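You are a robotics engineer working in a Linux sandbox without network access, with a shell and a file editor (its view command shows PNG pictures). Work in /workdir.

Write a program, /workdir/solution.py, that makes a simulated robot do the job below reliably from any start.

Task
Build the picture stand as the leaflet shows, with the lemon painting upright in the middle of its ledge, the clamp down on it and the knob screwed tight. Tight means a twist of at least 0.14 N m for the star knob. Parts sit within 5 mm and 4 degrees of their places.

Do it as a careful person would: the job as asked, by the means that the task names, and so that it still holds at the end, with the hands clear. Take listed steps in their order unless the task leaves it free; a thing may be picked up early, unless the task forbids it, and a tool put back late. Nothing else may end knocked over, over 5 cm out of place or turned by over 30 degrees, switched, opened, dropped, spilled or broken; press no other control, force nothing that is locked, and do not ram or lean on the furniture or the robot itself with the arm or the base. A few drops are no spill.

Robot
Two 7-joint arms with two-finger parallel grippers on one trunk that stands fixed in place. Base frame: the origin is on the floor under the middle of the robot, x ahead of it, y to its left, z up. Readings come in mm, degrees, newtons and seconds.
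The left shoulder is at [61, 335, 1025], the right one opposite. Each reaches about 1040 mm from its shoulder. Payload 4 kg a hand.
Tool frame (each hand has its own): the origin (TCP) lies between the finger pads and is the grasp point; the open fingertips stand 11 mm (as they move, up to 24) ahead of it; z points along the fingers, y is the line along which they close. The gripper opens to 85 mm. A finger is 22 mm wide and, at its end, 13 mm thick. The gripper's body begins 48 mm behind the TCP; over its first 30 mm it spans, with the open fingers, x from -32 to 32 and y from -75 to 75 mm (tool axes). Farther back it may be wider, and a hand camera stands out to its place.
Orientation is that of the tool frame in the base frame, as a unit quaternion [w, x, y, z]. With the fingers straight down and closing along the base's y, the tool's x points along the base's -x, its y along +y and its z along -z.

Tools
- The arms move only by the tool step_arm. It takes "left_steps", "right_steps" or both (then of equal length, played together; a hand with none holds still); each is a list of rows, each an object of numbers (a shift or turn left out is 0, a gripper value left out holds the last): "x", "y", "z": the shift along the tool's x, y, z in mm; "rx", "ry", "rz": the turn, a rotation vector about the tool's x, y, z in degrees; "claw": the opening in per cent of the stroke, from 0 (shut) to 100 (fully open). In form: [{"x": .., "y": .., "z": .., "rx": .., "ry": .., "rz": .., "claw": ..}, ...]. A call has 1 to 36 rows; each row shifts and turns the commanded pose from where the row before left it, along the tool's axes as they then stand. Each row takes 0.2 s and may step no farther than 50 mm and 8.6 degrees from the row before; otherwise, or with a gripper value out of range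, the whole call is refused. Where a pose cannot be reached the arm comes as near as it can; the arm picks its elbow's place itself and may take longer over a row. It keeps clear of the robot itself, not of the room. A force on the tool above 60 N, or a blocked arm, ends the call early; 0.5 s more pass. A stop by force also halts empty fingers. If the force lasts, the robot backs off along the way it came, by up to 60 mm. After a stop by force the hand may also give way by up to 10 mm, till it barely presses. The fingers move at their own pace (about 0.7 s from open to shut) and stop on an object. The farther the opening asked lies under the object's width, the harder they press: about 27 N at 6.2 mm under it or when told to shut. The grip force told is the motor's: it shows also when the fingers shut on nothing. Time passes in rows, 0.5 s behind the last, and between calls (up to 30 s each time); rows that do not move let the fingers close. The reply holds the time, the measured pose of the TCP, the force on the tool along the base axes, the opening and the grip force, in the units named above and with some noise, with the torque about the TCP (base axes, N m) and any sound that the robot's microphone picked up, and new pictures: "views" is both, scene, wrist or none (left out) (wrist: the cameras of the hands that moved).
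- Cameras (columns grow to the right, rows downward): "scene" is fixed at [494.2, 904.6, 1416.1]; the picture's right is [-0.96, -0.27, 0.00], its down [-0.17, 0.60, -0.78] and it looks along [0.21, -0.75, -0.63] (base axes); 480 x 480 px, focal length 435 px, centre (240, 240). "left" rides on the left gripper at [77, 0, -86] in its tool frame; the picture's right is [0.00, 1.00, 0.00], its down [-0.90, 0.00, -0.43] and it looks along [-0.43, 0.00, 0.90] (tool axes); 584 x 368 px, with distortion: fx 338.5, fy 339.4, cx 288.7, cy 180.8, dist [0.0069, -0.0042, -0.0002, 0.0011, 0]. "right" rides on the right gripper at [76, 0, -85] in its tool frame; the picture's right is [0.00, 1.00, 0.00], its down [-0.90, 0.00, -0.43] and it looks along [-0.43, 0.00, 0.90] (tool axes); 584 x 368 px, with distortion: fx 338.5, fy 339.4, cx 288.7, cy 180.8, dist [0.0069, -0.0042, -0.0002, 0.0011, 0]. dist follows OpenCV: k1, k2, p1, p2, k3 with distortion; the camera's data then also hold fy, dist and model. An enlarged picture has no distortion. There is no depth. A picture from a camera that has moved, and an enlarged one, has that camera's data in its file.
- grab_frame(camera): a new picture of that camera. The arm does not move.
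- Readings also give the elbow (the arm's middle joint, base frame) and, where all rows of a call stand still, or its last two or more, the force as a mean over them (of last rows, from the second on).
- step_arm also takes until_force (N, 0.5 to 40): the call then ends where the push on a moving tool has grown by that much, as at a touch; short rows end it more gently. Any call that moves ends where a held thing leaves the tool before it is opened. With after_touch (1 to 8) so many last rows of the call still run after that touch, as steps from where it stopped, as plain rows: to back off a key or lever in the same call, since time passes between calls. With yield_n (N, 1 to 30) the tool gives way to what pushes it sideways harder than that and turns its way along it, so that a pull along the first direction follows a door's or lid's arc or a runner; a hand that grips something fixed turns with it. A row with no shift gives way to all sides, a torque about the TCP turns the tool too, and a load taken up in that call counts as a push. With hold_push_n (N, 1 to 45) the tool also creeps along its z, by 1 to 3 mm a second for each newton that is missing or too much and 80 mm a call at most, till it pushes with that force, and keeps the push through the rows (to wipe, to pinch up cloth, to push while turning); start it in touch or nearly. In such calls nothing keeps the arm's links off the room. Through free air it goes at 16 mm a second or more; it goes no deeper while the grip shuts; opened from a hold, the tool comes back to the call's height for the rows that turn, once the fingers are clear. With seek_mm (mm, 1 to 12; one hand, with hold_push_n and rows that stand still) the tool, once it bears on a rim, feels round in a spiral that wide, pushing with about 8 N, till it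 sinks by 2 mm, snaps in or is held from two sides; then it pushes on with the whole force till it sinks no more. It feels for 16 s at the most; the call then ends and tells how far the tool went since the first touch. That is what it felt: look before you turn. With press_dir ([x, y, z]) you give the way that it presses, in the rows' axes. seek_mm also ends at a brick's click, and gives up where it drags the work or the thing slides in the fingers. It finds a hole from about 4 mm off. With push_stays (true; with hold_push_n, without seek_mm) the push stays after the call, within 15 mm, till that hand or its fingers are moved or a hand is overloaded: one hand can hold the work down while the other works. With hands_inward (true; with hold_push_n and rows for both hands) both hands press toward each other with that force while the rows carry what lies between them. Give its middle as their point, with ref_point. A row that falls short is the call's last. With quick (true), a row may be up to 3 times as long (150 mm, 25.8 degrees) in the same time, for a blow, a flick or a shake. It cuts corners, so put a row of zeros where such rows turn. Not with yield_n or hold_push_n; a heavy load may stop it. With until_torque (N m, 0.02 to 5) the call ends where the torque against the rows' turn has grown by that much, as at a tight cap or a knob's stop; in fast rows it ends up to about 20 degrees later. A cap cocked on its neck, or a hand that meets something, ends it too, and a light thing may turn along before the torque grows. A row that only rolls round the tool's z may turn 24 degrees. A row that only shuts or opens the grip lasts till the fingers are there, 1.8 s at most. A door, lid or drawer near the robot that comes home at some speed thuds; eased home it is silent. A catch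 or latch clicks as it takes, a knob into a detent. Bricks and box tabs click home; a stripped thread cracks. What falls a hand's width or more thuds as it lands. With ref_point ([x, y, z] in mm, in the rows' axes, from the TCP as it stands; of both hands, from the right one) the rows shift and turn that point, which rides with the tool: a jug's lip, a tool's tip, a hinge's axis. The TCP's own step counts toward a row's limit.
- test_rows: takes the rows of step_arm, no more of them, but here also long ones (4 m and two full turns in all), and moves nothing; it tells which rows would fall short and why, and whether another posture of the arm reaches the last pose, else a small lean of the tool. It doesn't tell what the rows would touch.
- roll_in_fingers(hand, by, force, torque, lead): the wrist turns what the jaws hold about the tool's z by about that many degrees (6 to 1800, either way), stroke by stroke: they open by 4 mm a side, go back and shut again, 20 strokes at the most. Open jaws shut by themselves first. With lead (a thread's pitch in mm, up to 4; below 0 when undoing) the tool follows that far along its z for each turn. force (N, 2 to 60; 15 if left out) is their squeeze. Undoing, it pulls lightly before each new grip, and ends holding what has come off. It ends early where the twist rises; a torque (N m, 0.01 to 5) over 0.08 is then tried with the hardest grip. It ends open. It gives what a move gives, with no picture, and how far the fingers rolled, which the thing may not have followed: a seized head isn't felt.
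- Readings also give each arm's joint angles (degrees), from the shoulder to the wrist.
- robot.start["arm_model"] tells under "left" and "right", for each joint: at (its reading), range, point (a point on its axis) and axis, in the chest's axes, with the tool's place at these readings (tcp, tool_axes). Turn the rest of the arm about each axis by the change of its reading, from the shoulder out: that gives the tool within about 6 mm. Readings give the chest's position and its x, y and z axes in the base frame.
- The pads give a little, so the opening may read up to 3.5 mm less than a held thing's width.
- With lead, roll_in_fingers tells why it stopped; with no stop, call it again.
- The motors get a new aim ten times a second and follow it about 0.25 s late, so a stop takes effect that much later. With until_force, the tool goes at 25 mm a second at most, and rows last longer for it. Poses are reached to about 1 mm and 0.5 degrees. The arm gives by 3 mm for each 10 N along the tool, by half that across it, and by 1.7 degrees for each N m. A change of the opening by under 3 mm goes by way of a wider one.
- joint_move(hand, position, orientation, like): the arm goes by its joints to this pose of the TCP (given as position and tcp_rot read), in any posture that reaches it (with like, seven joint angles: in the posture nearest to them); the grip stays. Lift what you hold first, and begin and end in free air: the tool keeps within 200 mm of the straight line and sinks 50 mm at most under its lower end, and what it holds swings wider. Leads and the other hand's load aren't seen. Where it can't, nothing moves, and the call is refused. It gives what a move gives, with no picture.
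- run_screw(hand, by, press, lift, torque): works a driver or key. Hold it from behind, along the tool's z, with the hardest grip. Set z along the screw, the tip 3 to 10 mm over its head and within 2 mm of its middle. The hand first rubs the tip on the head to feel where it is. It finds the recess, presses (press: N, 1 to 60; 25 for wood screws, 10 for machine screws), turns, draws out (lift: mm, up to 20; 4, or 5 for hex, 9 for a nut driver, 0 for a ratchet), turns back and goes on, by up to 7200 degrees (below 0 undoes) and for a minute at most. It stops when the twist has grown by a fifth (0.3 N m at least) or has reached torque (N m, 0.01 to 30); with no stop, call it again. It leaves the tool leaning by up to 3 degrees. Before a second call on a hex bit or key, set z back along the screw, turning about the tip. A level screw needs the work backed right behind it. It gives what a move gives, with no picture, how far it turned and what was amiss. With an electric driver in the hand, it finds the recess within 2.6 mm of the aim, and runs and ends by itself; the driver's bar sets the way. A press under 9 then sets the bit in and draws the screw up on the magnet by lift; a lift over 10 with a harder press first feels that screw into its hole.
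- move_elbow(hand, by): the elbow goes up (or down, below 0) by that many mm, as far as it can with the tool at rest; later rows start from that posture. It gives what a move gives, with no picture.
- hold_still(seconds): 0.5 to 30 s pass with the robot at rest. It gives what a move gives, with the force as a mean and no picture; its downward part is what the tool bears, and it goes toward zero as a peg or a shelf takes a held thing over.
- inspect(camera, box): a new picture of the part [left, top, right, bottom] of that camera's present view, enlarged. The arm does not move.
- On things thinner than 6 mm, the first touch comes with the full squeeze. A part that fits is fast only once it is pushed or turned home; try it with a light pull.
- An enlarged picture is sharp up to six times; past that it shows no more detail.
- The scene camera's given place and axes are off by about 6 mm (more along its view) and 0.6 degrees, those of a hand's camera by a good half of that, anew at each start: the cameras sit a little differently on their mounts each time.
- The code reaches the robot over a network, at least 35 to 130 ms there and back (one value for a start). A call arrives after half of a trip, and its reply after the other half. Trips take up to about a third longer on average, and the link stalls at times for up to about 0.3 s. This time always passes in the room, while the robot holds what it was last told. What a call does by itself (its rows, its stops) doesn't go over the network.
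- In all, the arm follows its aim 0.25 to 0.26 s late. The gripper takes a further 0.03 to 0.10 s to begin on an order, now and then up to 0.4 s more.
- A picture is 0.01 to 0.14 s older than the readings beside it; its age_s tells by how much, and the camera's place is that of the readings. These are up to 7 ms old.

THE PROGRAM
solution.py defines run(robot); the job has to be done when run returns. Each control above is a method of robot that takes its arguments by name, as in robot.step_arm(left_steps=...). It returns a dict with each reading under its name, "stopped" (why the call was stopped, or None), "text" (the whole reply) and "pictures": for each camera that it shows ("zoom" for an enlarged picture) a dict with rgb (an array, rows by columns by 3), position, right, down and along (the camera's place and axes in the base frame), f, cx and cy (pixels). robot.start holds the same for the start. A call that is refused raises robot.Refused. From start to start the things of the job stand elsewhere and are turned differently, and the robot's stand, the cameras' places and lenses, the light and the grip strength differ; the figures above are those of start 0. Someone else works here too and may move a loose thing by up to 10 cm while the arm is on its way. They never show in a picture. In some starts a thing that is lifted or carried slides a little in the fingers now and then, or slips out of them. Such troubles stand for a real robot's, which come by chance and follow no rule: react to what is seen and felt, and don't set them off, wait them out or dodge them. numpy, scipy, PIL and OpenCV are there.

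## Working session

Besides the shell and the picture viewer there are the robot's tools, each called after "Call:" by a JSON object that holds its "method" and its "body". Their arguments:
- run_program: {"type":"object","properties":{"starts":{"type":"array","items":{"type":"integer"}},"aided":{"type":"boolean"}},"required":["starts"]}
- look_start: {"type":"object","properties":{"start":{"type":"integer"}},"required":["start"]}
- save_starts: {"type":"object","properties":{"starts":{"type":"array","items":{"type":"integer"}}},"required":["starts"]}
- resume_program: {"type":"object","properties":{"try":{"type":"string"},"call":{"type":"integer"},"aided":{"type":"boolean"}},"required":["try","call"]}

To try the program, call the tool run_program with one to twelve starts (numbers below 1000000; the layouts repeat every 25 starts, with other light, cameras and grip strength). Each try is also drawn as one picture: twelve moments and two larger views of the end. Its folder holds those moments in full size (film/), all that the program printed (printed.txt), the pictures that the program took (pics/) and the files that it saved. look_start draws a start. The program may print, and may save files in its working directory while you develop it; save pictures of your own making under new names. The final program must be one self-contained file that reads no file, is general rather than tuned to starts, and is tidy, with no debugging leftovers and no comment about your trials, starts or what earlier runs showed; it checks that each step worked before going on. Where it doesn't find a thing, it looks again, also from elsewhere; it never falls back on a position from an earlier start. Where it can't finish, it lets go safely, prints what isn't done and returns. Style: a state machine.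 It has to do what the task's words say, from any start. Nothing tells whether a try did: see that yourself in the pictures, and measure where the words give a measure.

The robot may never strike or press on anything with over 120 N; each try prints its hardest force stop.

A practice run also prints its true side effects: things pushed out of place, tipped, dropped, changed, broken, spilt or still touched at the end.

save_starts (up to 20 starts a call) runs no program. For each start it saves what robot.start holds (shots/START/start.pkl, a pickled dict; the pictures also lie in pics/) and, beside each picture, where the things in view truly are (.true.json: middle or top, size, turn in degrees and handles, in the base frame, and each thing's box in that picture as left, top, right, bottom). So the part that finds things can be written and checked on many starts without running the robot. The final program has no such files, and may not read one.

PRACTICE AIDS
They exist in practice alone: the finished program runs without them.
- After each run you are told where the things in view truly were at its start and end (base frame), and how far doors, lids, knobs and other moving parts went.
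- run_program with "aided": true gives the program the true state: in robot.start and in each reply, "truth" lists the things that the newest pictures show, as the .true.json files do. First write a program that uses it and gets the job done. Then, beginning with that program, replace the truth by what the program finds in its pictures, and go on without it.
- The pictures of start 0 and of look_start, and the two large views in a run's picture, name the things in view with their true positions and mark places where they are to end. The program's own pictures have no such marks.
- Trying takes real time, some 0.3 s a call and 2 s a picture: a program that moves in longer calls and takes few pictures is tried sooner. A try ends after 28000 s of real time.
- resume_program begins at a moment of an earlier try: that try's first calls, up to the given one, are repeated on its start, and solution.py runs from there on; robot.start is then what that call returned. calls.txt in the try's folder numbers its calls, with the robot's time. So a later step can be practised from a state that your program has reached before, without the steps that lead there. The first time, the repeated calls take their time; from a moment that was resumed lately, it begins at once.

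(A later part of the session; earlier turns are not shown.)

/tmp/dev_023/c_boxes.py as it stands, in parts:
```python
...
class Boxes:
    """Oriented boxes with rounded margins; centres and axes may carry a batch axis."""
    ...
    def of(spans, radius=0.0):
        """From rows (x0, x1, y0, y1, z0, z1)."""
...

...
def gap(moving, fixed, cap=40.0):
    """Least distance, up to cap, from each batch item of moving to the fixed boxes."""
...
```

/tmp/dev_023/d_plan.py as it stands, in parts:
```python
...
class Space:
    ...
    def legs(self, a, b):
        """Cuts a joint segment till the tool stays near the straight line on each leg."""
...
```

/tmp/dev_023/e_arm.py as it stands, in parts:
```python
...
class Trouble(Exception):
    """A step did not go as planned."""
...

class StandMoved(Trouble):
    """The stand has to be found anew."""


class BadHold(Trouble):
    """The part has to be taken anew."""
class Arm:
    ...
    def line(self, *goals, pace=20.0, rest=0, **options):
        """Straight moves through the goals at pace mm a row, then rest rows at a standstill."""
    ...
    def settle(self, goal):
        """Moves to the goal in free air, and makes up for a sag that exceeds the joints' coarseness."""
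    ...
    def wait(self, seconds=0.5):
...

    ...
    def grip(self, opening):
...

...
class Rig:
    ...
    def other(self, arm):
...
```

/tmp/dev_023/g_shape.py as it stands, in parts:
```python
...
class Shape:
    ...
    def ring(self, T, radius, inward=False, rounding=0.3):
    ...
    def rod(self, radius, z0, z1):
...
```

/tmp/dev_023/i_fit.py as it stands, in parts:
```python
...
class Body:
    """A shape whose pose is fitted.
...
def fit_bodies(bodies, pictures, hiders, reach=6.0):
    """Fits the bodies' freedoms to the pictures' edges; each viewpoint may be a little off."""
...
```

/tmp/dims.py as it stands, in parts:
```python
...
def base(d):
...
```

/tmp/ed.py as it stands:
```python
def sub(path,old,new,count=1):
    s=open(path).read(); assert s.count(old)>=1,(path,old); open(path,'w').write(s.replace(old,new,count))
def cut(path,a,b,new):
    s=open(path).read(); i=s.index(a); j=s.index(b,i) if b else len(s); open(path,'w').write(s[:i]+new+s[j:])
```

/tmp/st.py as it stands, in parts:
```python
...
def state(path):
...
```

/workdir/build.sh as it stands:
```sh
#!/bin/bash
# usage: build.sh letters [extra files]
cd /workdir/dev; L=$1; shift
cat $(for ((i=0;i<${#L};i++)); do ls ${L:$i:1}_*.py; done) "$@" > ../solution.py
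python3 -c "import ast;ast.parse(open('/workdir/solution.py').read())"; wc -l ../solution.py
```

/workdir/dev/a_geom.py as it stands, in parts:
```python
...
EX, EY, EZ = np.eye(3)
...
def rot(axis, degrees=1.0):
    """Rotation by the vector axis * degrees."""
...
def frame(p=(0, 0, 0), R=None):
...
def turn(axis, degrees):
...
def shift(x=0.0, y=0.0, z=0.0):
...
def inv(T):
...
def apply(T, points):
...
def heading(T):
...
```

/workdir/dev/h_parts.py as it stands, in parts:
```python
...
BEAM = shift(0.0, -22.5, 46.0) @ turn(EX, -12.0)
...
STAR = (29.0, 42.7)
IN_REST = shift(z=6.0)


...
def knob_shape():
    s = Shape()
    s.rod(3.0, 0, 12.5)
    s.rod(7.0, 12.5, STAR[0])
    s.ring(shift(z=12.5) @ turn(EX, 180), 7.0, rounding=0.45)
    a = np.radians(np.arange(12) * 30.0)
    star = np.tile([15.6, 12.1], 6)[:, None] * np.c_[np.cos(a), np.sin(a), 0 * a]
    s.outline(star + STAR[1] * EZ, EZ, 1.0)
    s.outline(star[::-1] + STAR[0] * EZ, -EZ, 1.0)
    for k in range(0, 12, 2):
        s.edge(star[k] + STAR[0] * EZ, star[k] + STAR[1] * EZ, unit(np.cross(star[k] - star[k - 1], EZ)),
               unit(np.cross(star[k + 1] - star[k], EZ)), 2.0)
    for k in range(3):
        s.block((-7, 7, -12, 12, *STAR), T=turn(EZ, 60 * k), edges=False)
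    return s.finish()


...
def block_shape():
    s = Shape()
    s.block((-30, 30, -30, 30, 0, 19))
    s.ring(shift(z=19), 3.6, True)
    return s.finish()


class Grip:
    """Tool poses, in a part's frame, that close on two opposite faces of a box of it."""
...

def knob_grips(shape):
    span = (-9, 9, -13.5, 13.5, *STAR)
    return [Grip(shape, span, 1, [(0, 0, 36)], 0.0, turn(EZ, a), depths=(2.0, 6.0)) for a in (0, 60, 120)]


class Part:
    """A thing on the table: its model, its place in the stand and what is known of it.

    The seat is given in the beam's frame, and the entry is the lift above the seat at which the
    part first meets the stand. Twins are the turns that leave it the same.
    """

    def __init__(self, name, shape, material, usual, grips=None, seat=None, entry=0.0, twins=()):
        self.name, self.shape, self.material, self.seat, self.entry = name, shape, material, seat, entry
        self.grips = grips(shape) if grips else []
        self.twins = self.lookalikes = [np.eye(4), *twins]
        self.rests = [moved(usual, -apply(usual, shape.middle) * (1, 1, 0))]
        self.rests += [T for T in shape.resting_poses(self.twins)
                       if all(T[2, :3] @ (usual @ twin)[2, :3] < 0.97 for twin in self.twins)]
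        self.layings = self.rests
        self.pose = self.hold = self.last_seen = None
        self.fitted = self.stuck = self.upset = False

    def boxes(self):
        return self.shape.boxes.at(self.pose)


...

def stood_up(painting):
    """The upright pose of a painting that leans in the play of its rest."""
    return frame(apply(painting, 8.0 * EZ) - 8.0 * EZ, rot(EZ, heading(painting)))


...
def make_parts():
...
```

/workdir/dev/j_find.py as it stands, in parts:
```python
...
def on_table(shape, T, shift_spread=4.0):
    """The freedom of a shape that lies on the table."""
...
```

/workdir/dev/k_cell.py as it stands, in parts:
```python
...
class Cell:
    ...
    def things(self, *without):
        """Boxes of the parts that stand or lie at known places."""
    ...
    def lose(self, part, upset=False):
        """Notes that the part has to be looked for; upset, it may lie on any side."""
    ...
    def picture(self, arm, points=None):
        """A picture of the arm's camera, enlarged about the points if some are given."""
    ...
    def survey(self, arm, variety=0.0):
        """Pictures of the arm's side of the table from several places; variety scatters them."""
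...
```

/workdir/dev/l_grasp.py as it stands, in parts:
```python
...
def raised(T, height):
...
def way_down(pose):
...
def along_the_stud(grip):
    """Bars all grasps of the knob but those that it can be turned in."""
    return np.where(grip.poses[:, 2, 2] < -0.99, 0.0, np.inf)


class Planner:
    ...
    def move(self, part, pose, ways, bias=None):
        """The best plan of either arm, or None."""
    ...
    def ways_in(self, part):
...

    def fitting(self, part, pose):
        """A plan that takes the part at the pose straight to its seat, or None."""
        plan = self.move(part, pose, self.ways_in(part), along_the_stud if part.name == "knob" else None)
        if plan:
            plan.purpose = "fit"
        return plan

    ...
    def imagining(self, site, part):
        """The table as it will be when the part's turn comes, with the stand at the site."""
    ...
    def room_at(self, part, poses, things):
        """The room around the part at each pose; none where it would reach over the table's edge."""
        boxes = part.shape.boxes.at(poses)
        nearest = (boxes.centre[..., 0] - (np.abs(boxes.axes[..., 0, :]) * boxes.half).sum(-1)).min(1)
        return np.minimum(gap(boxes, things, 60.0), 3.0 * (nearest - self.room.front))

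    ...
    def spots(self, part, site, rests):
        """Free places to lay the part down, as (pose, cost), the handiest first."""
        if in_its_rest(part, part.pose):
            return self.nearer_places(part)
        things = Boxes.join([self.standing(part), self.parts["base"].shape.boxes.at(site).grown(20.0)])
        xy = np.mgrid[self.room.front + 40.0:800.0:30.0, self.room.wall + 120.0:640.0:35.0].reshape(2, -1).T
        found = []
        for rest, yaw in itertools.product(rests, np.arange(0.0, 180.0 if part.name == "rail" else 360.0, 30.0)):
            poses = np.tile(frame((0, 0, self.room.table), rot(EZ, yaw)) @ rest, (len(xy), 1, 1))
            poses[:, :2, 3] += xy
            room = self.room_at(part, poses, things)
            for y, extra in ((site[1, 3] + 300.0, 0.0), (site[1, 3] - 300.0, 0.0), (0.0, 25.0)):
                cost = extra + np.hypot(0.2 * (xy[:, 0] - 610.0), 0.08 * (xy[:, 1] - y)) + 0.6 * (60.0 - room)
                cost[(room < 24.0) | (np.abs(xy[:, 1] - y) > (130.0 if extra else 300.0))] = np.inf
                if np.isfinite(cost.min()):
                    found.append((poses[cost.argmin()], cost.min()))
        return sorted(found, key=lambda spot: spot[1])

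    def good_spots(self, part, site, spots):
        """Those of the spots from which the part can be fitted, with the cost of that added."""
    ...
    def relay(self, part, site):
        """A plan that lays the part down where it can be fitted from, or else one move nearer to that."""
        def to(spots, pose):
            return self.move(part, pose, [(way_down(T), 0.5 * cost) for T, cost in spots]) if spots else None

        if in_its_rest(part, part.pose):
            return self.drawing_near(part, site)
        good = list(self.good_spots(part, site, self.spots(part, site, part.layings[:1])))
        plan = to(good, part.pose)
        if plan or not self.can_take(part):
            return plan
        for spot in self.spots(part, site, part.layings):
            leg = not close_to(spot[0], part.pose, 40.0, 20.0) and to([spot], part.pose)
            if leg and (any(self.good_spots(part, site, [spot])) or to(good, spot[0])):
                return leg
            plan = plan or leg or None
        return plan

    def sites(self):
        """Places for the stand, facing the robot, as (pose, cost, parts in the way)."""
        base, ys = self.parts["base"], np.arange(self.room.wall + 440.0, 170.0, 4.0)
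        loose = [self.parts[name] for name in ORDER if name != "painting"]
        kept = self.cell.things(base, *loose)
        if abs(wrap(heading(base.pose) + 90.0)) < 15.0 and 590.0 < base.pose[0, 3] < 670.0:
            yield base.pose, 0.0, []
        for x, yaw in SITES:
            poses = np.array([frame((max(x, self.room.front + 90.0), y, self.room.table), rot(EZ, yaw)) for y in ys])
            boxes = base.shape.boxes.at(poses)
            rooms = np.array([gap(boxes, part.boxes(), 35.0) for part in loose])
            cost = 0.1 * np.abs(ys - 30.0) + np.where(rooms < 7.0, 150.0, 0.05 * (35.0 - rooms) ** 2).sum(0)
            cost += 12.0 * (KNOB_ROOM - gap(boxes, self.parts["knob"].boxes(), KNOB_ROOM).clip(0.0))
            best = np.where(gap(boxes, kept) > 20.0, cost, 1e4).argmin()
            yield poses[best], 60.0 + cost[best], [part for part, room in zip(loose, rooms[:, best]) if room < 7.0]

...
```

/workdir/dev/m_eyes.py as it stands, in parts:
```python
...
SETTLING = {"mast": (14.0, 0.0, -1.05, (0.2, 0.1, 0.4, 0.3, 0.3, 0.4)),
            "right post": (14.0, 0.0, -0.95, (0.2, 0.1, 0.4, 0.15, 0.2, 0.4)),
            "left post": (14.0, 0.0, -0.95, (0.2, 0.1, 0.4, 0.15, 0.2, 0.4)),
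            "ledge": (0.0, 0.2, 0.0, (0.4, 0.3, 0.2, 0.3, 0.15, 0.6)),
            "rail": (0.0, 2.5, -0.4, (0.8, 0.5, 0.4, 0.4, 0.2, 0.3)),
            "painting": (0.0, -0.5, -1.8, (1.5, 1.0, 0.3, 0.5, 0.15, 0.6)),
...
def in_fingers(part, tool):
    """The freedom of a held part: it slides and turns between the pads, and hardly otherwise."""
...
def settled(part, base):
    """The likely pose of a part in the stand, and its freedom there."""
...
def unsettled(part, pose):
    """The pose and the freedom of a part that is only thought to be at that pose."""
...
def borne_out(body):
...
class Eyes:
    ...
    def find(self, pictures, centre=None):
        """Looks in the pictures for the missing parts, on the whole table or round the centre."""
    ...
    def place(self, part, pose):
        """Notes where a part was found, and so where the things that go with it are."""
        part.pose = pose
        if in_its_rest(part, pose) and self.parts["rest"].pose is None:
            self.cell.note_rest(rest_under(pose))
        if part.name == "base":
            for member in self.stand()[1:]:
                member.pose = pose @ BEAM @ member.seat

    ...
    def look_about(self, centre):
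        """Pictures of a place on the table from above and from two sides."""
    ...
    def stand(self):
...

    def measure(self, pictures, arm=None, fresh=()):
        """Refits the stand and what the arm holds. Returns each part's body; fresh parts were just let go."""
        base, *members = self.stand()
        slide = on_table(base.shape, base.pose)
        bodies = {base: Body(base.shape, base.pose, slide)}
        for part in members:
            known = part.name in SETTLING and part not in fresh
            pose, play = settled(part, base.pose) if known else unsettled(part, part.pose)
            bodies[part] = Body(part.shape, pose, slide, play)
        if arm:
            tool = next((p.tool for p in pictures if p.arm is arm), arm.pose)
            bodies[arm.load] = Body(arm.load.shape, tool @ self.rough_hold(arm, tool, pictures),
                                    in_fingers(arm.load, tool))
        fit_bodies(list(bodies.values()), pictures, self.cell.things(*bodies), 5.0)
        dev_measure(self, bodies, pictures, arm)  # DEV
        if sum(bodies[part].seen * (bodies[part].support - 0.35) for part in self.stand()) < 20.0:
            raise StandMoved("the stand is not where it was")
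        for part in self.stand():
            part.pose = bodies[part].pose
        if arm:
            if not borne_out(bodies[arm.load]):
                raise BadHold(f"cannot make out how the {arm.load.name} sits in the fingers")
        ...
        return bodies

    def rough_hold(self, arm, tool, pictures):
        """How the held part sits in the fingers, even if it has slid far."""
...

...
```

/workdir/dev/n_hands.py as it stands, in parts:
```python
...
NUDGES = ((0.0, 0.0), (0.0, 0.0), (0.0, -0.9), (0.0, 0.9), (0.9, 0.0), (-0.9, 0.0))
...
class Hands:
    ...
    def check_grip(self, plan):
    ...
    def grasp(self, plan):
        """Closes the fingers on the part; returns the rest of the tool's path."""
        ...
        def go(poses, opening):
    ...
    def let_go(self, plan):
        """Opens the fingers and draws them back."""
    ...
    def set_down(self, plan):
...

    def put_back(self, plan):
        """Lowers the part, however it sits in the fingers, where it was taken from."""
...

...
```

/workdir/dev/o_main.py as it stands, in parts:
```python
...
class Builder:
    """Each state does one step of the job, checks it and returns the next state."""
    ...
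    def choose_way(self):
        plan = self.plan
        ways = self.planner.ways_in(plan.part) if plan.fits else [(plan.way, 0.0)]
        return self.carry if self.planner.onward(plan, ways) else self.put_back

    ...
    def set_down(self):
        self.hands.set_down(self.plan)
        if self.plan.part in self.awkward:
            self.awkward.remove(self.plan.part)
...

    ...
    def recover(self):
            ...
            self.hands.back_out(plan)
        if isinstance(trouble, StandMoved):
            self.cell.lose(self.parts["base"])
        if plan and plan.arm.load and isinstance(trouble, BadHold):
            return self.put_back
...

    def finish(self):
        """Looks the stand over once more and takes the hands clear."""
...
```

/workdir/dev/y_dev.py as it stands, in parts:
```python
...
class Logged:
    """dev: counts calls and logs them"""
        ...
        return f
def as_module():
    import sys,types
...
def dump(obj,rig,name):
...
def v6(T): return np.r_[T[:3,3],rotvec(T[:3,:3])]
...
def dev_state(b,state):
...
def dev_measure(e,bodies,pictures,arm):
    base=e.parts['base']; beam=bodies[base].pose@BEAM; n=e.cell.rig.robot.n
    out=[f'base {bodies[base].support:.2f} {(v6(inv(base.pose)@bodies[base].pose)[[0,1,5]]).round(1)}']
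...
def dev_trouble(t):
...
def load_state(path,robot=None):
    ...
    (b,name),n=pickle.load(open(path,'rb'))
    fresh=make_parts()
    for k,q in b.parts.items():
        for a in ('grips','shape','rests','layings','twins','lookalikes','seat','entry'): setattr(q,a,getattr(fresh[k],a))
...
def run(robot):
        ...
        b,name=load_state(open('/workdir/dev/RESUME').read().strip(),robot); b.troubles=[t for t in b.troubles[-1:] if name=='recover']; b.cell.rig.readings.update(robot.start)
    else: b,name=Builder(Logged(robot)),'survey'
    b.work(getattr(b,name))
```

View /tmp/m.png

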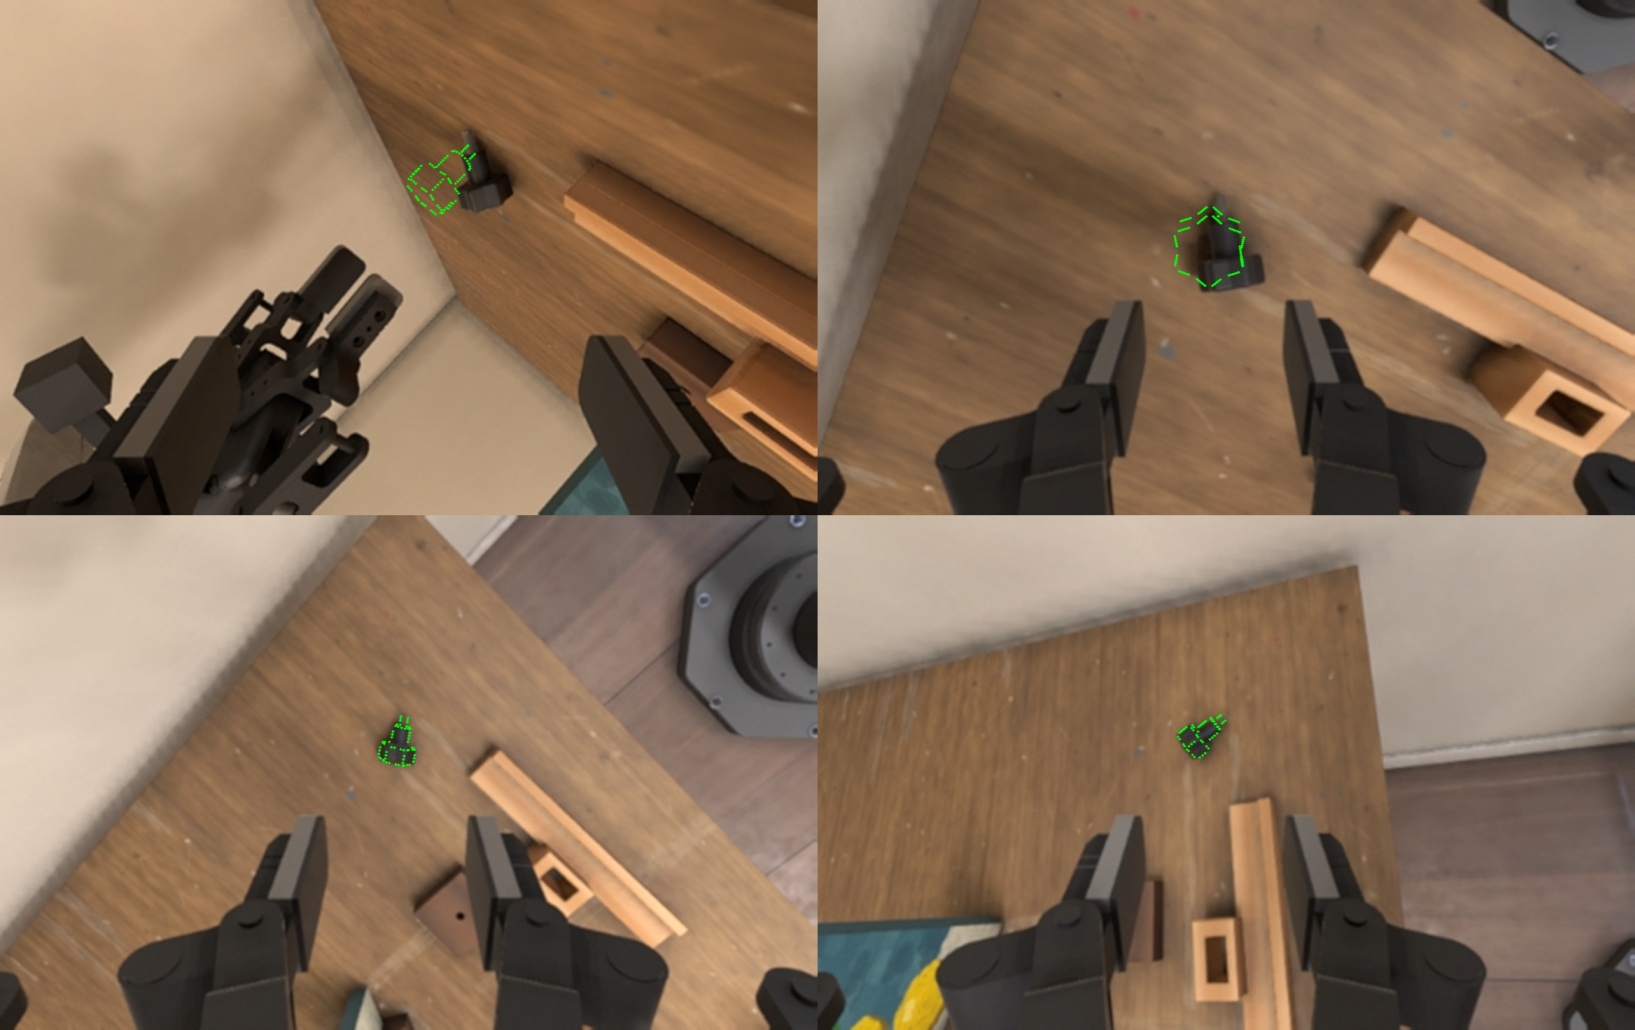

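```bash
cd /workdir; sed -n 1,73p dev/g_shape.py; sed -n 1,88p dev/c_boxes.py; ls runs/023_start3/pics | head; grep -il "painting" runs/*/film.png 2>/dev/null | head -1
```

```text
# ------------------------------------------------------------ part models

class Shape:
    """A rigid model: boxes for collisions and hiding, edge samples for matching pictures."""

    def __init__(self):
        self.boxes = Boxes.of([])
        self.rows = np.zeros((0, 14))

    def edge(self, a, b, n1, n2, radius):
        """A convex edge from a to b between faces with normals n1 and n2, rounded by radius."""
        a, b, n1, n2 = (np.asarray(v, float) for v in (a, b, n1, n2))
        length = np.linalg.norm(b - a)
        n = int(length / 1.5 + 0.73)
        ends = min(0.3, (min(radius, 3.0) + 0.5) / length) if n > 2 else 0.0
        t = ends + (1 - 2 * ends) * (np.arange(n) + 0.5) / max(n, 1)
        core = a + t[:, None] * (b - a) - radius * (n1 + n2) / (1.0 + n1 @ n2)
        rest = np.r_[unit(b - a), n1, n2, radius, length / max(n, 1)]
        self.rows = np.r_[self.rows, np.c_[core, np.tile(rest, (n, 1))]]

    def outline(self, points, normal, radius, closed=True):
        """The rim of a face; the face lies to the left, seen from outside."""
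        points = np.asarray(points, float)
        for a, b in zip(points if closed else points[:-1], np.roll(points, -1, 0)):
            self.edge(a, b, normal, unit(np.cross(b - a, normal)), radius)

    def block(self, span, radius=1.0, T=np.eye(4), edges=True):
        box = Boxes.of([span]).at(T)
        self.boxes = Boxes.join([self.boxes, box])
        c, A, h = box.centre[0], box.axes[0].T, box.half[0]
        for i, s, t in itertools.product(range(3 * edges), (-1, 1), (-1, 1)):
            j, k = (i + 1) % 3, (i + 2) % 3
            middle = c + s * h[j] * A[j] + t * h[k] * A[k]
            self.edge(middle - h[i] * A[i], middle + h[i] * A[i], s * A[j], t * A[k], radius)

    def hole(self, x, z, half_x, half_y, up, T=np.eye(4)):
        corners = [(x + s * half_x, t * half_y, z) for s, t in ((1, 1), (1, -1), (-1, -1), (-1, 1))]
        self.outline(apply(T, corners[::up]), up * T[:3, 2], 1.5)

    def ring(self, T, radius, inward=False, rounding=0.3):
        a = np.linspace(0, 2 * np.pi, max(12, int(radius * 3)), endpoint=False)[::-1 if inward else 1]
        self.outline(apply(T, radius * 1.01 * np.c_[np.cos(a), np.sin(a), 0 * a]), T[:3, 2], rounding)

    def rod(self, radius, z0, z1):
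        side = radius * 0.7
        self.block((-side, side, -side, side, z0, z1), edges=False)
        for s, t in itertools.product((-1, 1), repeat=2):
            self.edge((s * radius, t * radius, z0), (s * radius, t * radius, z1), s * EX, t * EY, radius)

    def taper(self, levels):
        """A tip whose section goes through the levels (z, half width, half thickness)."""
        for (z0, x0, y0), (z1, x1, y1) in zip(levels, levels[1:]):
            self.block((-x1, x1, -y1, y1, z0, z1), edges=False)
            for s, t in itertools.product((-1, 1), repeat=2):
                self.edge((s * x0, t * y0, z0), (s * x1, t * y1, z1),
                          unit((s * (z1 - z0), 0, x0 - x1)), unit((0, t * (z1 - z0), y0 - y1)), 0.4)
        self.outline([(x1, y1, z1), (-x1, y1, z1), (-x1, -y1, z1), (x1, -y1, z1)], EZ, 0.4)

    def finish(self):
        """Drops the samples that lie on joints between blocks."""
        core, n1, n2, radius = self.rows[:, :3], self.rows[:, 6:9], self.rows[:, 9:12], self.rows[:, 12:13]
        corner = core + radius * (n1 + n2) / (1.0 + (n1 * n2).sum(1, keepdims=True))
        covered = []
        for a, b in ((1, 1), (1, -1), (-1, 1)):
            d = (corner + 0.6 * (a * n1 + b * n2))[:, None] - self.boxes.centre
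            covered.append((np.abs(np.einsum("pbi,bij->pbj", d, self.boxes.axes)) < self.boxes.half).all(2).any(1))
        rim = ~covered[0] & ~covered[1] & covered[2]
        self.rows = self.rows[~np.any(covered, 0) | (rim & (radius[:, 0] == 1.5)) | (radius[:, 0] < 0.5)]
        corners = self.boxes.corners()
        self.middle = (corners.min(0) + corners.max(0)) / 2
        self.size = np.linalg.norm(corners - self.middle, axis=1).max()
        return self

# ------------------------------------------------------------------ solids

class Boxes:
    """Oriented boxes with rounded margins; centres and axes may carry a batch axis."""

    def __init__(self, centre, axes, half, radius):
        self.centre, self.axes, self.half, self.radius = centre, axes, half, radius

    @staticmethod
    def of(spans, radius=0.0):
        """From rows (x0, x1, y0, y1, z0, z1)."""
        s = np.array(spans, float).reshape(-1, 3, 2)
        return Boxes(s.mean(2), np.tile(np.eye(3), (len(s), 1, 1)),
                     np.abs(s[..., 1] - s[..., 0]) / 2, np.zeros(len(s)) + radius)

    @staticmethod
    def join(groups):
        groups = list(groups) or [Boxes.of([])]
        return Boxes(np.concatenate([g.centre for g in groups], -2),
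                     np.concatenate([g.axes for g in groups], -3),
                     np.concatenate([g.half for g in groups]),
                     np.concatenate([g.radius for g in groups]))

    def at(self, T):
        R = T[..., None, :3, :3]
        centre = (R @ self.centre[..., None])[..., 0] + T[..., None, :3, 3]
        return Boxes(centre, R @ self.axes, self.half, self.radius)

    def grown(self, by):
        return Boxes(self.centre, self.axes, self.half, self.radius + by)

    def some(self, which):
        return Boxes(self.centre[which], self.axes[which], self.half[which], self.radius[which])

    def item(self, i):
        return Boxes(self.centre[i], self.axes[i], self.half, self.radius)

    def corners(self):
        signs = np.array(list(itertools.product((-1, 1), repeat=3)))
        local = signs * self.half[:, None]
        return (self.centre[:, None] + local @ self.axes.transpose(0, 2, 1)).reshape(-1, 3)


def gap(moving, fixed, cap=40.0):
    """Least distance, up to cap, from each batch item of moving to the fixed boxes."""
    n = len(moving.centre)
    out = np.full(n, cap)
    if not len(fixed.half) or not n:
        return out
    if n > 600:
        return np.concatenate([gap(moving.item(slice(i, i + 600)), fixed, cap) for i in range(0, n, 600)])
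    to_local = fixed.axes.transpose(1, 0, 2).reshape(3, -1)
    local = (moving.centre @ to_local).reshape(n, -1, len(fixed.half), 3)
    local -= np.einsum("bi,bij->bj", fixed.centre, fixed.axes)
    outside = np.maximum(np.abs(local) - fixed.half, 0.0)
    reach = np.linalg.norm(moving.half, axis=1) + moving.radius + cap
    i, a, b = np.nonzero((outside ** 2).sum(-1) < (reach[:, None] + fixed.radius) ** 2)
    if not len(i):
        return out
    t, ha, hb = local[i, a, b], moving.half[a], fixed.half[b]
    A = moving.axes[i, a].transpose(0, 2, 1) @ fixed.axes[b]
    near = np.clip(t, -hb, hb)
    for _ in range(3):
        own = t + np.einsum("ki,kij->kj", np.clip(np.einsum("kij,kj->ki", A, near - t), -ha, ha), A)
        near = np.clip(own, -hb, hb)
    eye = np.broadcast_to(np.eye(3), A.shape)
    crossed = np.cross(A[:, :, None], eye[:, None]).reshape(-1, 9, 3)
    axes = np.concatenate([A, eye, crossed, (own - near)[:, None]], 1)
    size = np.linalg.norm(axes, axis=2)
    apart = (np.abs(axes @ t[..., None]) - np.abs(axes) @ hb[..., None]
             - np.abs(axes @ A.transpose(0, 2, 1)) @ ha[..., None])[..., 0]
    apart = np.where(size > 1e-3, apart / np.maximum(size, 1e-3), -1e3).max(1)
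    np.minimum.at(out, i, apart - moving.radius[a] - fixed.radius[b])
    return out


def hidden(eye, points, boxes, shrink=0.0):
    """Which points the boxes hide from the eye."""
    if not len(boxes.half) or not len(points):
        return np.zeros(len(points), bool)
    half = boxes.half + boxes.radius[:, None] * 0.9 - shrink
    o = np.einsum("bi,bij->bj", eye - boxes.centre, boxes.axes)
    d = ((points - eye) @ boxes.axes.transpose(1, 0, 2).reshape(3, -1)).reshape(len(points), -1, 3)
    d = 1.0 / np.where(np.abs(d) < 1e-9, 1e-9, d)
    t0, t1 = (-half - o) * d, (half - o) * d
    enter, leave = np.minimum(t0, t1).max(2), np.maximum(t0, t1).min(2)
    return ((enter < leave) & (enter > 0) & (enter < 1)).any(1)

000_left.json
000_left.png
000_right.json
000_right.png
000_scene.json
000_scene.png
007_right.json
007_right.png
011_right.json
011_right.png
```

```bash
cd /workdir; export OPENBLAS_NUM_THREADS=1; cat > /tmp/e2.py <<'E'
exec(open('/tmp/ed.py').read())
H,J,K,L,M,N,O,Y=[f'/workdir/dev/{n}.py' for n in 'h_parts j_find k_cell l_grasp m_eyes n_hands o_main y_dev'.split()]
sub(H,"IN_REST = shift(z=6.0)\n","STUD = 12.5\nIN_REST = shift(z=6.0)\nIN_BLOCK = shift(z=19.0 - STUD)\n")
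sub(H,"""    s.rod(3.0, 0, 12.5)
    s.rod(7.0, 12.5, STAR[0])
    s.ring(shift(z=12.5) @""","""    s.rod(3.0, 0, STUD)
    s.rod(7.0, STUD, STAR[0])
    s.ring(shift(z=STUD) @""")
sub(H,"""    s.ring(shift(z=19), 3.6, True)
    return s.finish()
""","""    s.ring(shift(z=19), 3.6, True)
    s.finish()
    s.boxes = Boxes.of([(-30, 30, 3 * k, 30 * k, 0, 19) for k in (1, -1)])
    return s
""")
sub(H,"""    span = (-9, 9, -13.5, 13.5, *STAR)
    return [Grip(shape, span, 1, [(0, 0, 36)], 0.0, turn(EZ, a), depths=(2.0, 6.0)) for a in (0, 60, 120)]
""","""    \"\"\"Across two sides of the star, or across two of its points.\"\"\"
    return [Grip(shape, (-9, 9, -half, half, *STAR), 1, [(0, 0, 36)], cost, turn(EZ, a + more), depths=(2.0, 6.0))
            for half, cost, more in ((13.5, 0.0, 0), (15.0, 20.0, 30)) for a in (0, 60, 120)]
""")
sub(L,"    return np.where(grip.poses[:, 2, 2] < -0.99, 0.0, np.inf)","    return np.where((grip.poses[:, 2, 2] < -0.99) & (grip.width < 28.0), 0.0, np.inf)")
sub(L,"""        found = []
        for rest, yaw in itertools.product(rests, np.arange(0.0, 180.0 if part.name == "rail" else 360.0, 30.0)):
""","""        block, found = self.parts["block"].pose, []
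        for rest, yaw in itertools.product(rests, np.arange(0.0, 180.0 if part.name == "rail" else 360.0, 30.0)):
            if part.name == "knob" and rest[2, 2] > 0.99 and block is not None:
                found.append((block @ IN_BLOCK @ turn(EZ, yaw), 0.0))
                continue
""")
sub(H,"def stood_up(painting):",'''def over_the_block(part, pose, block):
    """Whether it is the knob, upright with its stud at the hole of the block."""
    return (part.name == "knob" and pose[2, 2] > 0.95 and block.pose is not None
            and np.linalg.norm((pose - block.pose)[:2, 3]) < 15.0)


def stood_up(painting):''')
sub(M,"""        if part.name == "base":
            for member""","""        knob, block = self.parts["knob"], self.parts["block"]
        if part in (knob, block) and knob.pose is not None and over_the_block(knob, knob.pose, block):
            knob.pose = block.pose @ IN_BLOCK @ turn(EZ, heading(inv(block.pose) @ knob.pose))
        if part.name == "base":
            for member""")
cut(M,"    def measure(self, pictures","    def rough_hold",'''    def measure(self, pictures, arm=None, fresh=(), holder=None):
        """Refits the stand, or else a holder, and what the arm holds; fresh parts were just let go.

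        Returns each part's body.
        """
        base, *members = group = [holder] if holder else self.stand()
        slide = on_table(base.shape, base.pose)
        bodies = {base: Body(base.shape, base.pose, slide)}
        for part in members:
            known = part.name in SETTLING and part not in fresh
            pose, play = settled(part, base.pose) if known else unsettled(part, part.pose)
            bodies[part] = Body(part.shape, pose, slide, play)
        if arm:
            tool = next((p.tool for p in pictures if p.arm is arm), arm.pose)
            bodies[arm.load] = Body(arm.load.shape, tool @ self.rough_hold(arm, tool, pictures),
                                    in_fingers(arm.load, tool))
        fit_bodies(list(bodies.values()), pictures, self.cell.things(*bodies), 5.0)
        dev_measure(self, bodies, pictures, arm)  # DEV
        if sum(bodies[part].seen * (bodies[part].support - 0.35) for part in group) < 20.0:
            raise Moved(base)
        for part in group:
            part.pose = bodies[part].pose
        if arm:
            if not borne_out(bodies[arm.load]):
                raise BadHold(f"cannot make out how the {arm.load.name} sits in the fingers")
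            arm.load.hold = inv(tool) @ bodies[arm.load].pose
        return bodies

''')
sub('/workdir/dev/e_arm.py','''class StandMoved(Trouble):
    """The stand has to be found anew."""
''','''class Moved(Trouble):
    """The thing that the work is done on has to be found anew."""

    def __init__(self, part):
        super().__init__(part)
        self.part = part

    def __str__(self):
        return f"the {self.part.name} is not where it was"
''')
sub(O,'''        if isinstance(trouble, StandMoved):
            self.cell.lose(self.parts["base"])
''','''        if isinstance(trouble, Moved):
            self.cell.lose(trouble.part)
''')
sub(N,'''    def put_back(self, plan):''','''    def set_in_block(self, plan):
        """Stands the knob in the hole of its block."""
        arm, knob, block, eye = plan.arm, plan.part, self.parts["block"], self.cell.rig.other(plan.arm)

        def tool_at(*place):
            aim = block.pose @ IN_BLOCK @ shift(*place)
            return aim @ turn(EZ, heading(inv(aim) @ arm.pose @ knob.hold)) @ inv(knob.hold)

        def look():
            points = apply(block.pose, list(itertools.product((-35.0, 35.0), (-35.0, 35.0), (0.0, 70.0))))
            pictures = [self.cell.picture(arm), self.cell.picture(eye), self.cell.picture(eye, points)]
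            self.eyes.measure(pictures, arm, holder=block)

        look()
        arm.way_out = [arm.pose]
        for x, y in NUDGES:
            arm.settle(tool_at(0.0, 0.0, STUD + 8.0))
            look()
            arm.settle(tool_at(x, y, STUD + 3.0))
            arm.line(tool_at(x, y, 0.5), pace=0.5, until_force=2.5)
            self.check_grip(plan)
            height = (inv(block.pose @ IN_BLOCK) @ arm.pose @ knob.hold)[2, 3]
            print("    in block", round(height, 1), arm.force)  # DEV
            if height < 5.0:
                self.let_go(plan)
                return self.eyes.place(knob, knob.pose)
        raise Trouble("the knob does not go into its block")

    def put_back(self, plan):''')
sub(O,'''        self.hands.set_down(self.plan)
''','''        if over_the_block(self.plan.part, self.plan.way[-1], self.parts["block"]):
            self.hands.set_in_block(self.plan)
        else:
            self.hands.set_down(self.plan)
''')
sub(O,'''        ways = self.planner.ways_in(plan.part) if plan.fits else [(plan.way, 0.0)]
''','''        ways = self.planner.ways_in(plan.part) if plan.fits else self.planner.ways_down(plan)
''')
sub(L,'''    def fitting(self, part, pose):''','''    def ways_down(self, plan):
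        """The plan's way to lay its part down; the knob's leads to wherever its block is now."""
        if plan.part.name == "knob" and plan.way[-1][2, 2] > 0.99:
            return [(way_down(pose), cost) for pose, cost in self.spots(plan.part, self.parts["base"].pose, [np.eye(4)])]
        return [(plan.way, 0.0)]

    def fitting(self, part, pose):''')
sub(Y,"base=e.parts['base']; beam=bodies[base].pose@BEAM","base=list(bodies)[0]; beam=bodies[base].pose@BEAM")
sub(Y,"    fresh=make_parts()\n","    fresh=make_parts()\n")
sub(Y,"def as_module():","StandMoved=Trouble\ndef as_module():")
E
python3 /tmp/e2.py; cat > /tmp/t20.py <<'E'
exec(open('/tmp/w1.py').read())
b=state('runs/023_start0/s_choose_move_461.pkl'); t=time.time()
p=b.parts['knob']; print([(g.width,len(g.poses)) for g in p.grips],[r[2].round(2) for r in p.rests])
print(b.planner.fitting(p,p.pose),time.time()-t)
q=b.planner.relay(p,b.parts['base'].pose); print(q and (q.cost,q.arm.name,q.width,q.grasp.round(1),q.way[-1].round(1)),time.time()-t)
rng=np.random.default_rng(0)
for k in range(10):
    r=p.rests[1+k%(len(p.rests)-1)]; p.pose=frame((rng.uniform(520,800),rng.uniform(-440,-130) if k<7 else rng.uniform(260,450),740),rot(EZ,rng.uniform(0,360)))@r; out=[p.pose[:3,3].round(),p.pose[2,2].round()]
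    for i in range(4):
        if b.planner.fitting(p,p.pose): out.append('FIT'); break
        q=b.planner.relay(p,b.parts['base'].pose)
        if not q: out.append('NONE'); break
        p.pose=q.way[-1]; out.append(f'{q.arm.name[0]}{q.cost:.0f} w{q.width:.0f} tz{q.grasp[2,2]:.1f}->{p.pose[:3,3].round()} {p.pose[2,2]:.0f}')
    print(*out,round(time.time()-t),flush=True)
E
timeout 500 python3 /tmp/t20.py
```

```text
[(np.float64(27.0), 96), (np.float64(27.0), 96), (np.float64(27.0), 96), (np.float64(30.0), 96), (np.float64(30.0), 96), (np.float64(30.0), 96)] [array([0., 0., 1., 0.]), array([ 0. ,  0. , -1. , 42.7]), array([ 0.87,  0.5 , -0.  , 12.06])]
None 0.06015467643737793
(np.float64(71.99557748105416), 'right', np.float64(30.0), array([[-0.2, -0.5, -0.8, 14.5],
       [-0.1,  0.9, -0.5,  8.3],
       [ 1. ,  0. , -0.3, 40.5],
       [ 0. ,  0. ,  0. ,  1. ]]), array([[  -0.5,   -0.9,   -0. ,  694.9],
       [   0.9,   -0.5,   -0. , -295.7],
       [  -0. ,   -0. ,    1. ,  746.5],
       [   0. ,    0. ,    0. ,    1. ]])) 5.452654838562012
[ 698. -356.  783.] -1.0 r28 w27 tz1.0->[ 616. -208.  783.] -1 l50 w27 tz1.0->[616. 352. 783.] -1 l26 w27 tz1.0->[616. 352. 783.] -1 l26 w27 tz1.0->[616. 352. 783.] -1 93
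[ 514. -206.  752.] 0.0 r85 w30 tz-0.3->[ 695. -296.  746.] 1 FIT 100
[ 690. -214.  783.] -1.0 r34 w27 tz1.0->[ 616. -208.  783.] -1 l50 w27 tz1.0->[616. 352. 783.] -1 l26 w27 tz1.0->[616. 352. 783.] -1 l26 w27 tz1.0->[616. 352. 783.] -1 183
[ 782. -208.  752.] 0.0 NONE 187
[ 760. -430.  783.] -1.0 r36 w27 tz1.0->[ 616. -208.  783.] -1 l50 w27 tz1.0->[616. 352. 783.] -1 l26 w27 tz1.0->[616. 352. 783.] -1 l26 w27 tz1.0->[616. 352. 783.] -1 259
[ 564. -152.  752.] 0.0 r69 w30 tz-0.3->[ 695. -296.  746.] 1 FIT 265
[ 604. -309.  783.] -1.0 r27 w27 tz1.0->[ 616. -208.  783.] -1 l50 w27 tz1.0->[616. 352. 783.] -1 l26 w27 tz1.0->[616. 352. 783.] -1 l26 w27 tz1.0->[616. 352. 783.] -1 347
[538. 400. 752.] 0.0 l69 w30 tz-0.3->[ 695. -296.  746.] 1 FIT 354
[692. 333. 783.] -1.0 l26 w27 tz1.0->[616. 352. 783.] -1 l26 w27 tz1.0->[616. 352. 783.] -1 l26 w27 tz1.0->[616. 352. 783.] -1 l26 w27 tz1.0->[616. 352. 783.] -1 462
[777. 403. 752.] 0.0 l60 w30 tz0.3->[616. 331. 752.] 0 l70 w30 tz-0.3->[ 695. -296.  746.] 1 FIT 477
```

```bash
cd /workdir; export OPENBLAS_NUM_THREADS=1; cat > /tmp/e3.py <<'E'
exec(open('/tmp/ed.py').read())
H,J,K,L,M,N,O,Y=[f'/workdir/dev/{n}.py' for n in 'h_parts j_find k_cell l_grasp m_eyes n_hands o_main y_dev'.split()]
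cut(H,"def knob_grips","class Part:",'''def knob_grips(shape):
    """Across two sides of the star, across two of its points, and across the neck."""
    kinds = (((-9, 9, -13.5, 13.5, *STAR), 36.0, 0.0, 0, (2.0, 6.0)),
             ((-13, 13, -15, 15, *STAR), 35.0, 20.0, 30, (0.0, 2.0, 5.0)),
             ((-9, 9, -7, 7, STUD, STAR[0]), 17.0, 20.0, 30, (0.0, 2.0, 5.0)))
    return [Grip(shape, span, 1, [height * EZ], cost, turn(EZ, a + roll), depths)
            for span, height, cost, roll, depths in kinds for a in (0, 60, 120)]


''')
sub(L,"(grip.width < 28.0)","(grip.width == 27.0)")
cut(L,"        for spot in self.spots(part, site, part.layings):","    def sites(self):",'''        legs = []
        for pose, cost in self.spots(part, site, part.layings):
            same_side = any(pose[2, :3] @ (part.pose @ twin)[2, :3] > 0.9 for twin in part.twins)
            near = np.linalg.norm(apply(pose, part.shape.middle) - apply(part.pose, part.shape.middle)) < 60.0
            leg = to([(pose, cost)], part.pose)
            if leg and (any(self.good_spots(part, site, [(pose, cost)])) or to(good, pose)):
                return leg
            if leg and not (same_side and near):
                legs.append((leg.cost + 100.0 * same_side, leg))
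        return min(legs, key=lambda leg: leg[0])[1] if legs else None

''')
E
python3 /tmp/e3.py; sed -i 's/range(10)/range(int(sys.argv[1]),10,2)/; s/default_rng(0)/default_rng(int(sys.argv[1]))/' /tmp/t20.py; (timeout 400 python3 /tmp/t20.py 0 >/tmp/o1 2>&1 & timeout 400 python3 /tmp/t20.py 1 > /tmp/o2 2>&1; wait); cat /tmp/o1; tail -5 /tmp/o2
```

```text
[(np.float64(27.0), 96), (np.float64(27.0), 96), (np.float64(27.0), 96), (np.float64(30.0), 144), (np.float64(30.0), 144), (np.float64(30.0), 144), (np.float64(14.0), 26), (np.float64(14.0), 26), (np.float64(14.0), 26)] [array([0., 0., 1., 0.]), array([ 0. ,  0. , -1. , 42.7]), array([ 0.87,  0.5 , -0.  , 12.06])]
None 0.11779665946960449
(np.float64(66.00840015151405), 'right', np.float64(30.0), array([[-0.2, -0.5, -0.8, 15.3],
       [-0.1,  0.9, -0.5,  8.8],
       [ 1. ,  0. , -0.3, 39.7],
       [ 0. ,  0. ,  0. ,  1. ]]), array([[  -0.5,   -0.9,   -0. ,  694.9],
       [   0.9,   -0.5,   -0. , -295.7],
       [  -0. ,   -0. ,    1. ,  746.5],
       [   0. ,    0. ,    0. ,    1. ]])) 6.280784845352173
[ 698. -356.  783.] -1.0 r28 w27 tz1.0->[ 616. -208.  783.] -1 l48 w27 tz1.0->[616. 352. 783.] -1 l66 w14 tz0.7->[616. 373. 752.] 0 l62 w30 tz-0.3->[ 695. -296.  746.] 1 107
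[ 525. -188.  783.] -1.0 r68 w14 tz0.7->[598. 341. 752.] -0 l64 w30 tz-0.3->[ 695. -296.  746.] 1 FIT 137
[ 690. -214.  783.] -1.0 l72 w14 tz0.7->[616. 373. 752.] 0 l62 w30 tz-0.3->[ 695. -296.  746.] 1 FIT 164
[ 782. -187.  783.] -1.0 r36 w27 tz1.0->[ 616. -208.  783.] -1 l50 w27 tz1.0->[616. 352. 783.] -1 l50 w27 tz1.0->[ 616. -208.  783.] -1 l73 w14 tz0.7->[616. 373. 752.] 0 282
[760. 266. 783.] -1.0 l33 w27 tz1.0->[616. 352. 783.] -1 l50 w27 tz1.0->[ 616. -208.  783.] -1 l74 w30 tz0.9->[616. 373. 752.] 0 l62 w30 tz-0.3->[ 695. -296.  746.] 1 394
[ 680. -159.  752.] 0.0 r42 w30 tz-0.0->[ 637. -208.  752.] 0 l55 w30 tz-0.5->[ 695. -296.  746.] 1 FIT 29
[ 796. -324.  752.] 0.0 r74 w30 tz-0.3->[ 695. -296.  746.] 1 FIT 37
[ 745. -293.  752.] 0.0 NONE 44
[523. 424. 752.] 0.0 l57 w30 tz-0.5->[ 695. -296.  746.] 1 FIT 51
[632. 417. 752.] 0.0 l66 w30 tz-0.3->[ 695. -296.  746.] 1 FIT 58
```

```bash
cd /workdir; export OPENBLAS_NUM_THREADS=1; cat > /tmp/e4.py <<'E'
exec(open('/tmp/ed.py').read())
H,J,K,L,M,N,O,Y=[f'/workdir/dev/{n}.py' for n in 'h_parts j_find k_cell l_grasp m_eyes n_hands o_main y_dev'.split()]
sub(L,"return np.minimum(gap(boxes, things, 60.0), 3.0 * (nearest - self.room.front))","return np.minimum(gap(boxes, things, 130.0), 3.0 * (nearest - self.room.front))")
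sub(L,"""                cost = extra + np.hypot(0.2 * (xy[:, 0] - 610.0), 0.08 * (xy[:, 1] - y)) + 0.6 * (60.0 - room)
""","""                cost = extra + np.hypot(0.2 * (xy[:, 0] - 610.0), 0.08 * (xy[:, 1] - y))
                cost += np.interp(room, (0.0, 60.0, 130.0), (50.0, 14.0, 0.0))
""")
sub(Y,"    else: b,name=Builder(Logged(robot)),'survey'\n","""    else: b,name=Builder(Logged(robot)),'survey'
    if os.path.exists('/workdir/dev/SCENE.py'):
        g=dict(globals(),b=b,name=name); exec(open('/workdir/dev/SCENE.py').read(),g); return
""")
E
python3 /tmp/e4.py; cat > dev/SCENE.py <<'E'
P=b.parts; pl=b.planner; H=b.hands; odd=int(b.cell.rig.robot.start['left_position'][0]*10)%2
def until(state,*stops):
    while state and state.__name__ not in stops:
        dev_state(b,state)
        try: state=state()
        except Exception as t:
            print('Trouble:',t); dev_trouble(t); b.troubles.append(t); state=b.recover if len(b.troubles)<8 else None
    return state
def drop(plan,height):
    arm=plan.arm; path=H.grasp(plan); arm.line(raised(arm.pose,height),pace=4.0)
    p=plan.part; p.pose,arm.load=arm.pose@p.hold,None; b.cell.lose(p,upset=True); arm.grip(plan.width+6); arm.wait(1.0); arm.line(arm.pose@shift(z=-60))
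until(b.survey,'choose_site'); b.site=frame((630,60,740),rot(EZ,-90))
k=P['knob']; b.plan=pl.move(k,k.pose,[(way_down(k.pose),0)],along_the_stud); drop(b.plan,36); until(b.search,'choose_move')
for i in range(4):
    if k.pose is None or over_the_block(k,k.pose,P['block']): break
    with pl.imagining(P['base'].pose,P['mast']):
        good=pl.spots(k,b.site,k.layings[:1]); q=pl.move(k,k.pose,[(way_down(T),0) for T,c in good]) or pl.relay(k,b.site)
    if not q: print('no relay'); break
    b.plan=q; until(b.take,'choose_move')
print('knob',None if k.pose is None else v6(k.pose))
if k.pose is not None and over_the_block(k,k.pose,P['block']):
    k.pose=P['block'].pose=None; k.upset=False; k.last_seen=None
    b.eyes.find(b.cell.survey(b.cell.rig.arms['right'])); print('refound',None if k.pose is None else v6(k.pose),P['block'].pose is not None)
p=P['painting']
for i in range(3):
    with pl.imagining(b.site,p):
        q=pl.fitting(p,p.pose) or pl.relay(p,b.site)
    b.plan=q
    if q.purpose=='fit': break
    until(b.draw_near,'choose_move')
drop(q,36); dev_state(b,b.search)
pics=b.eyes.look_about(p.last_seen); pickle.dump([x.rgb for x in pics],open('fall.pkl','wb'))
until(b.search,'choose_move'); dev_state(b,b.choose_move)
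print('painting',None if p.pose is None else p.pose.round(2))
E
./build.sh abcdefghijklmno y_dev.py
```

```text
3152 ../solution.py
```

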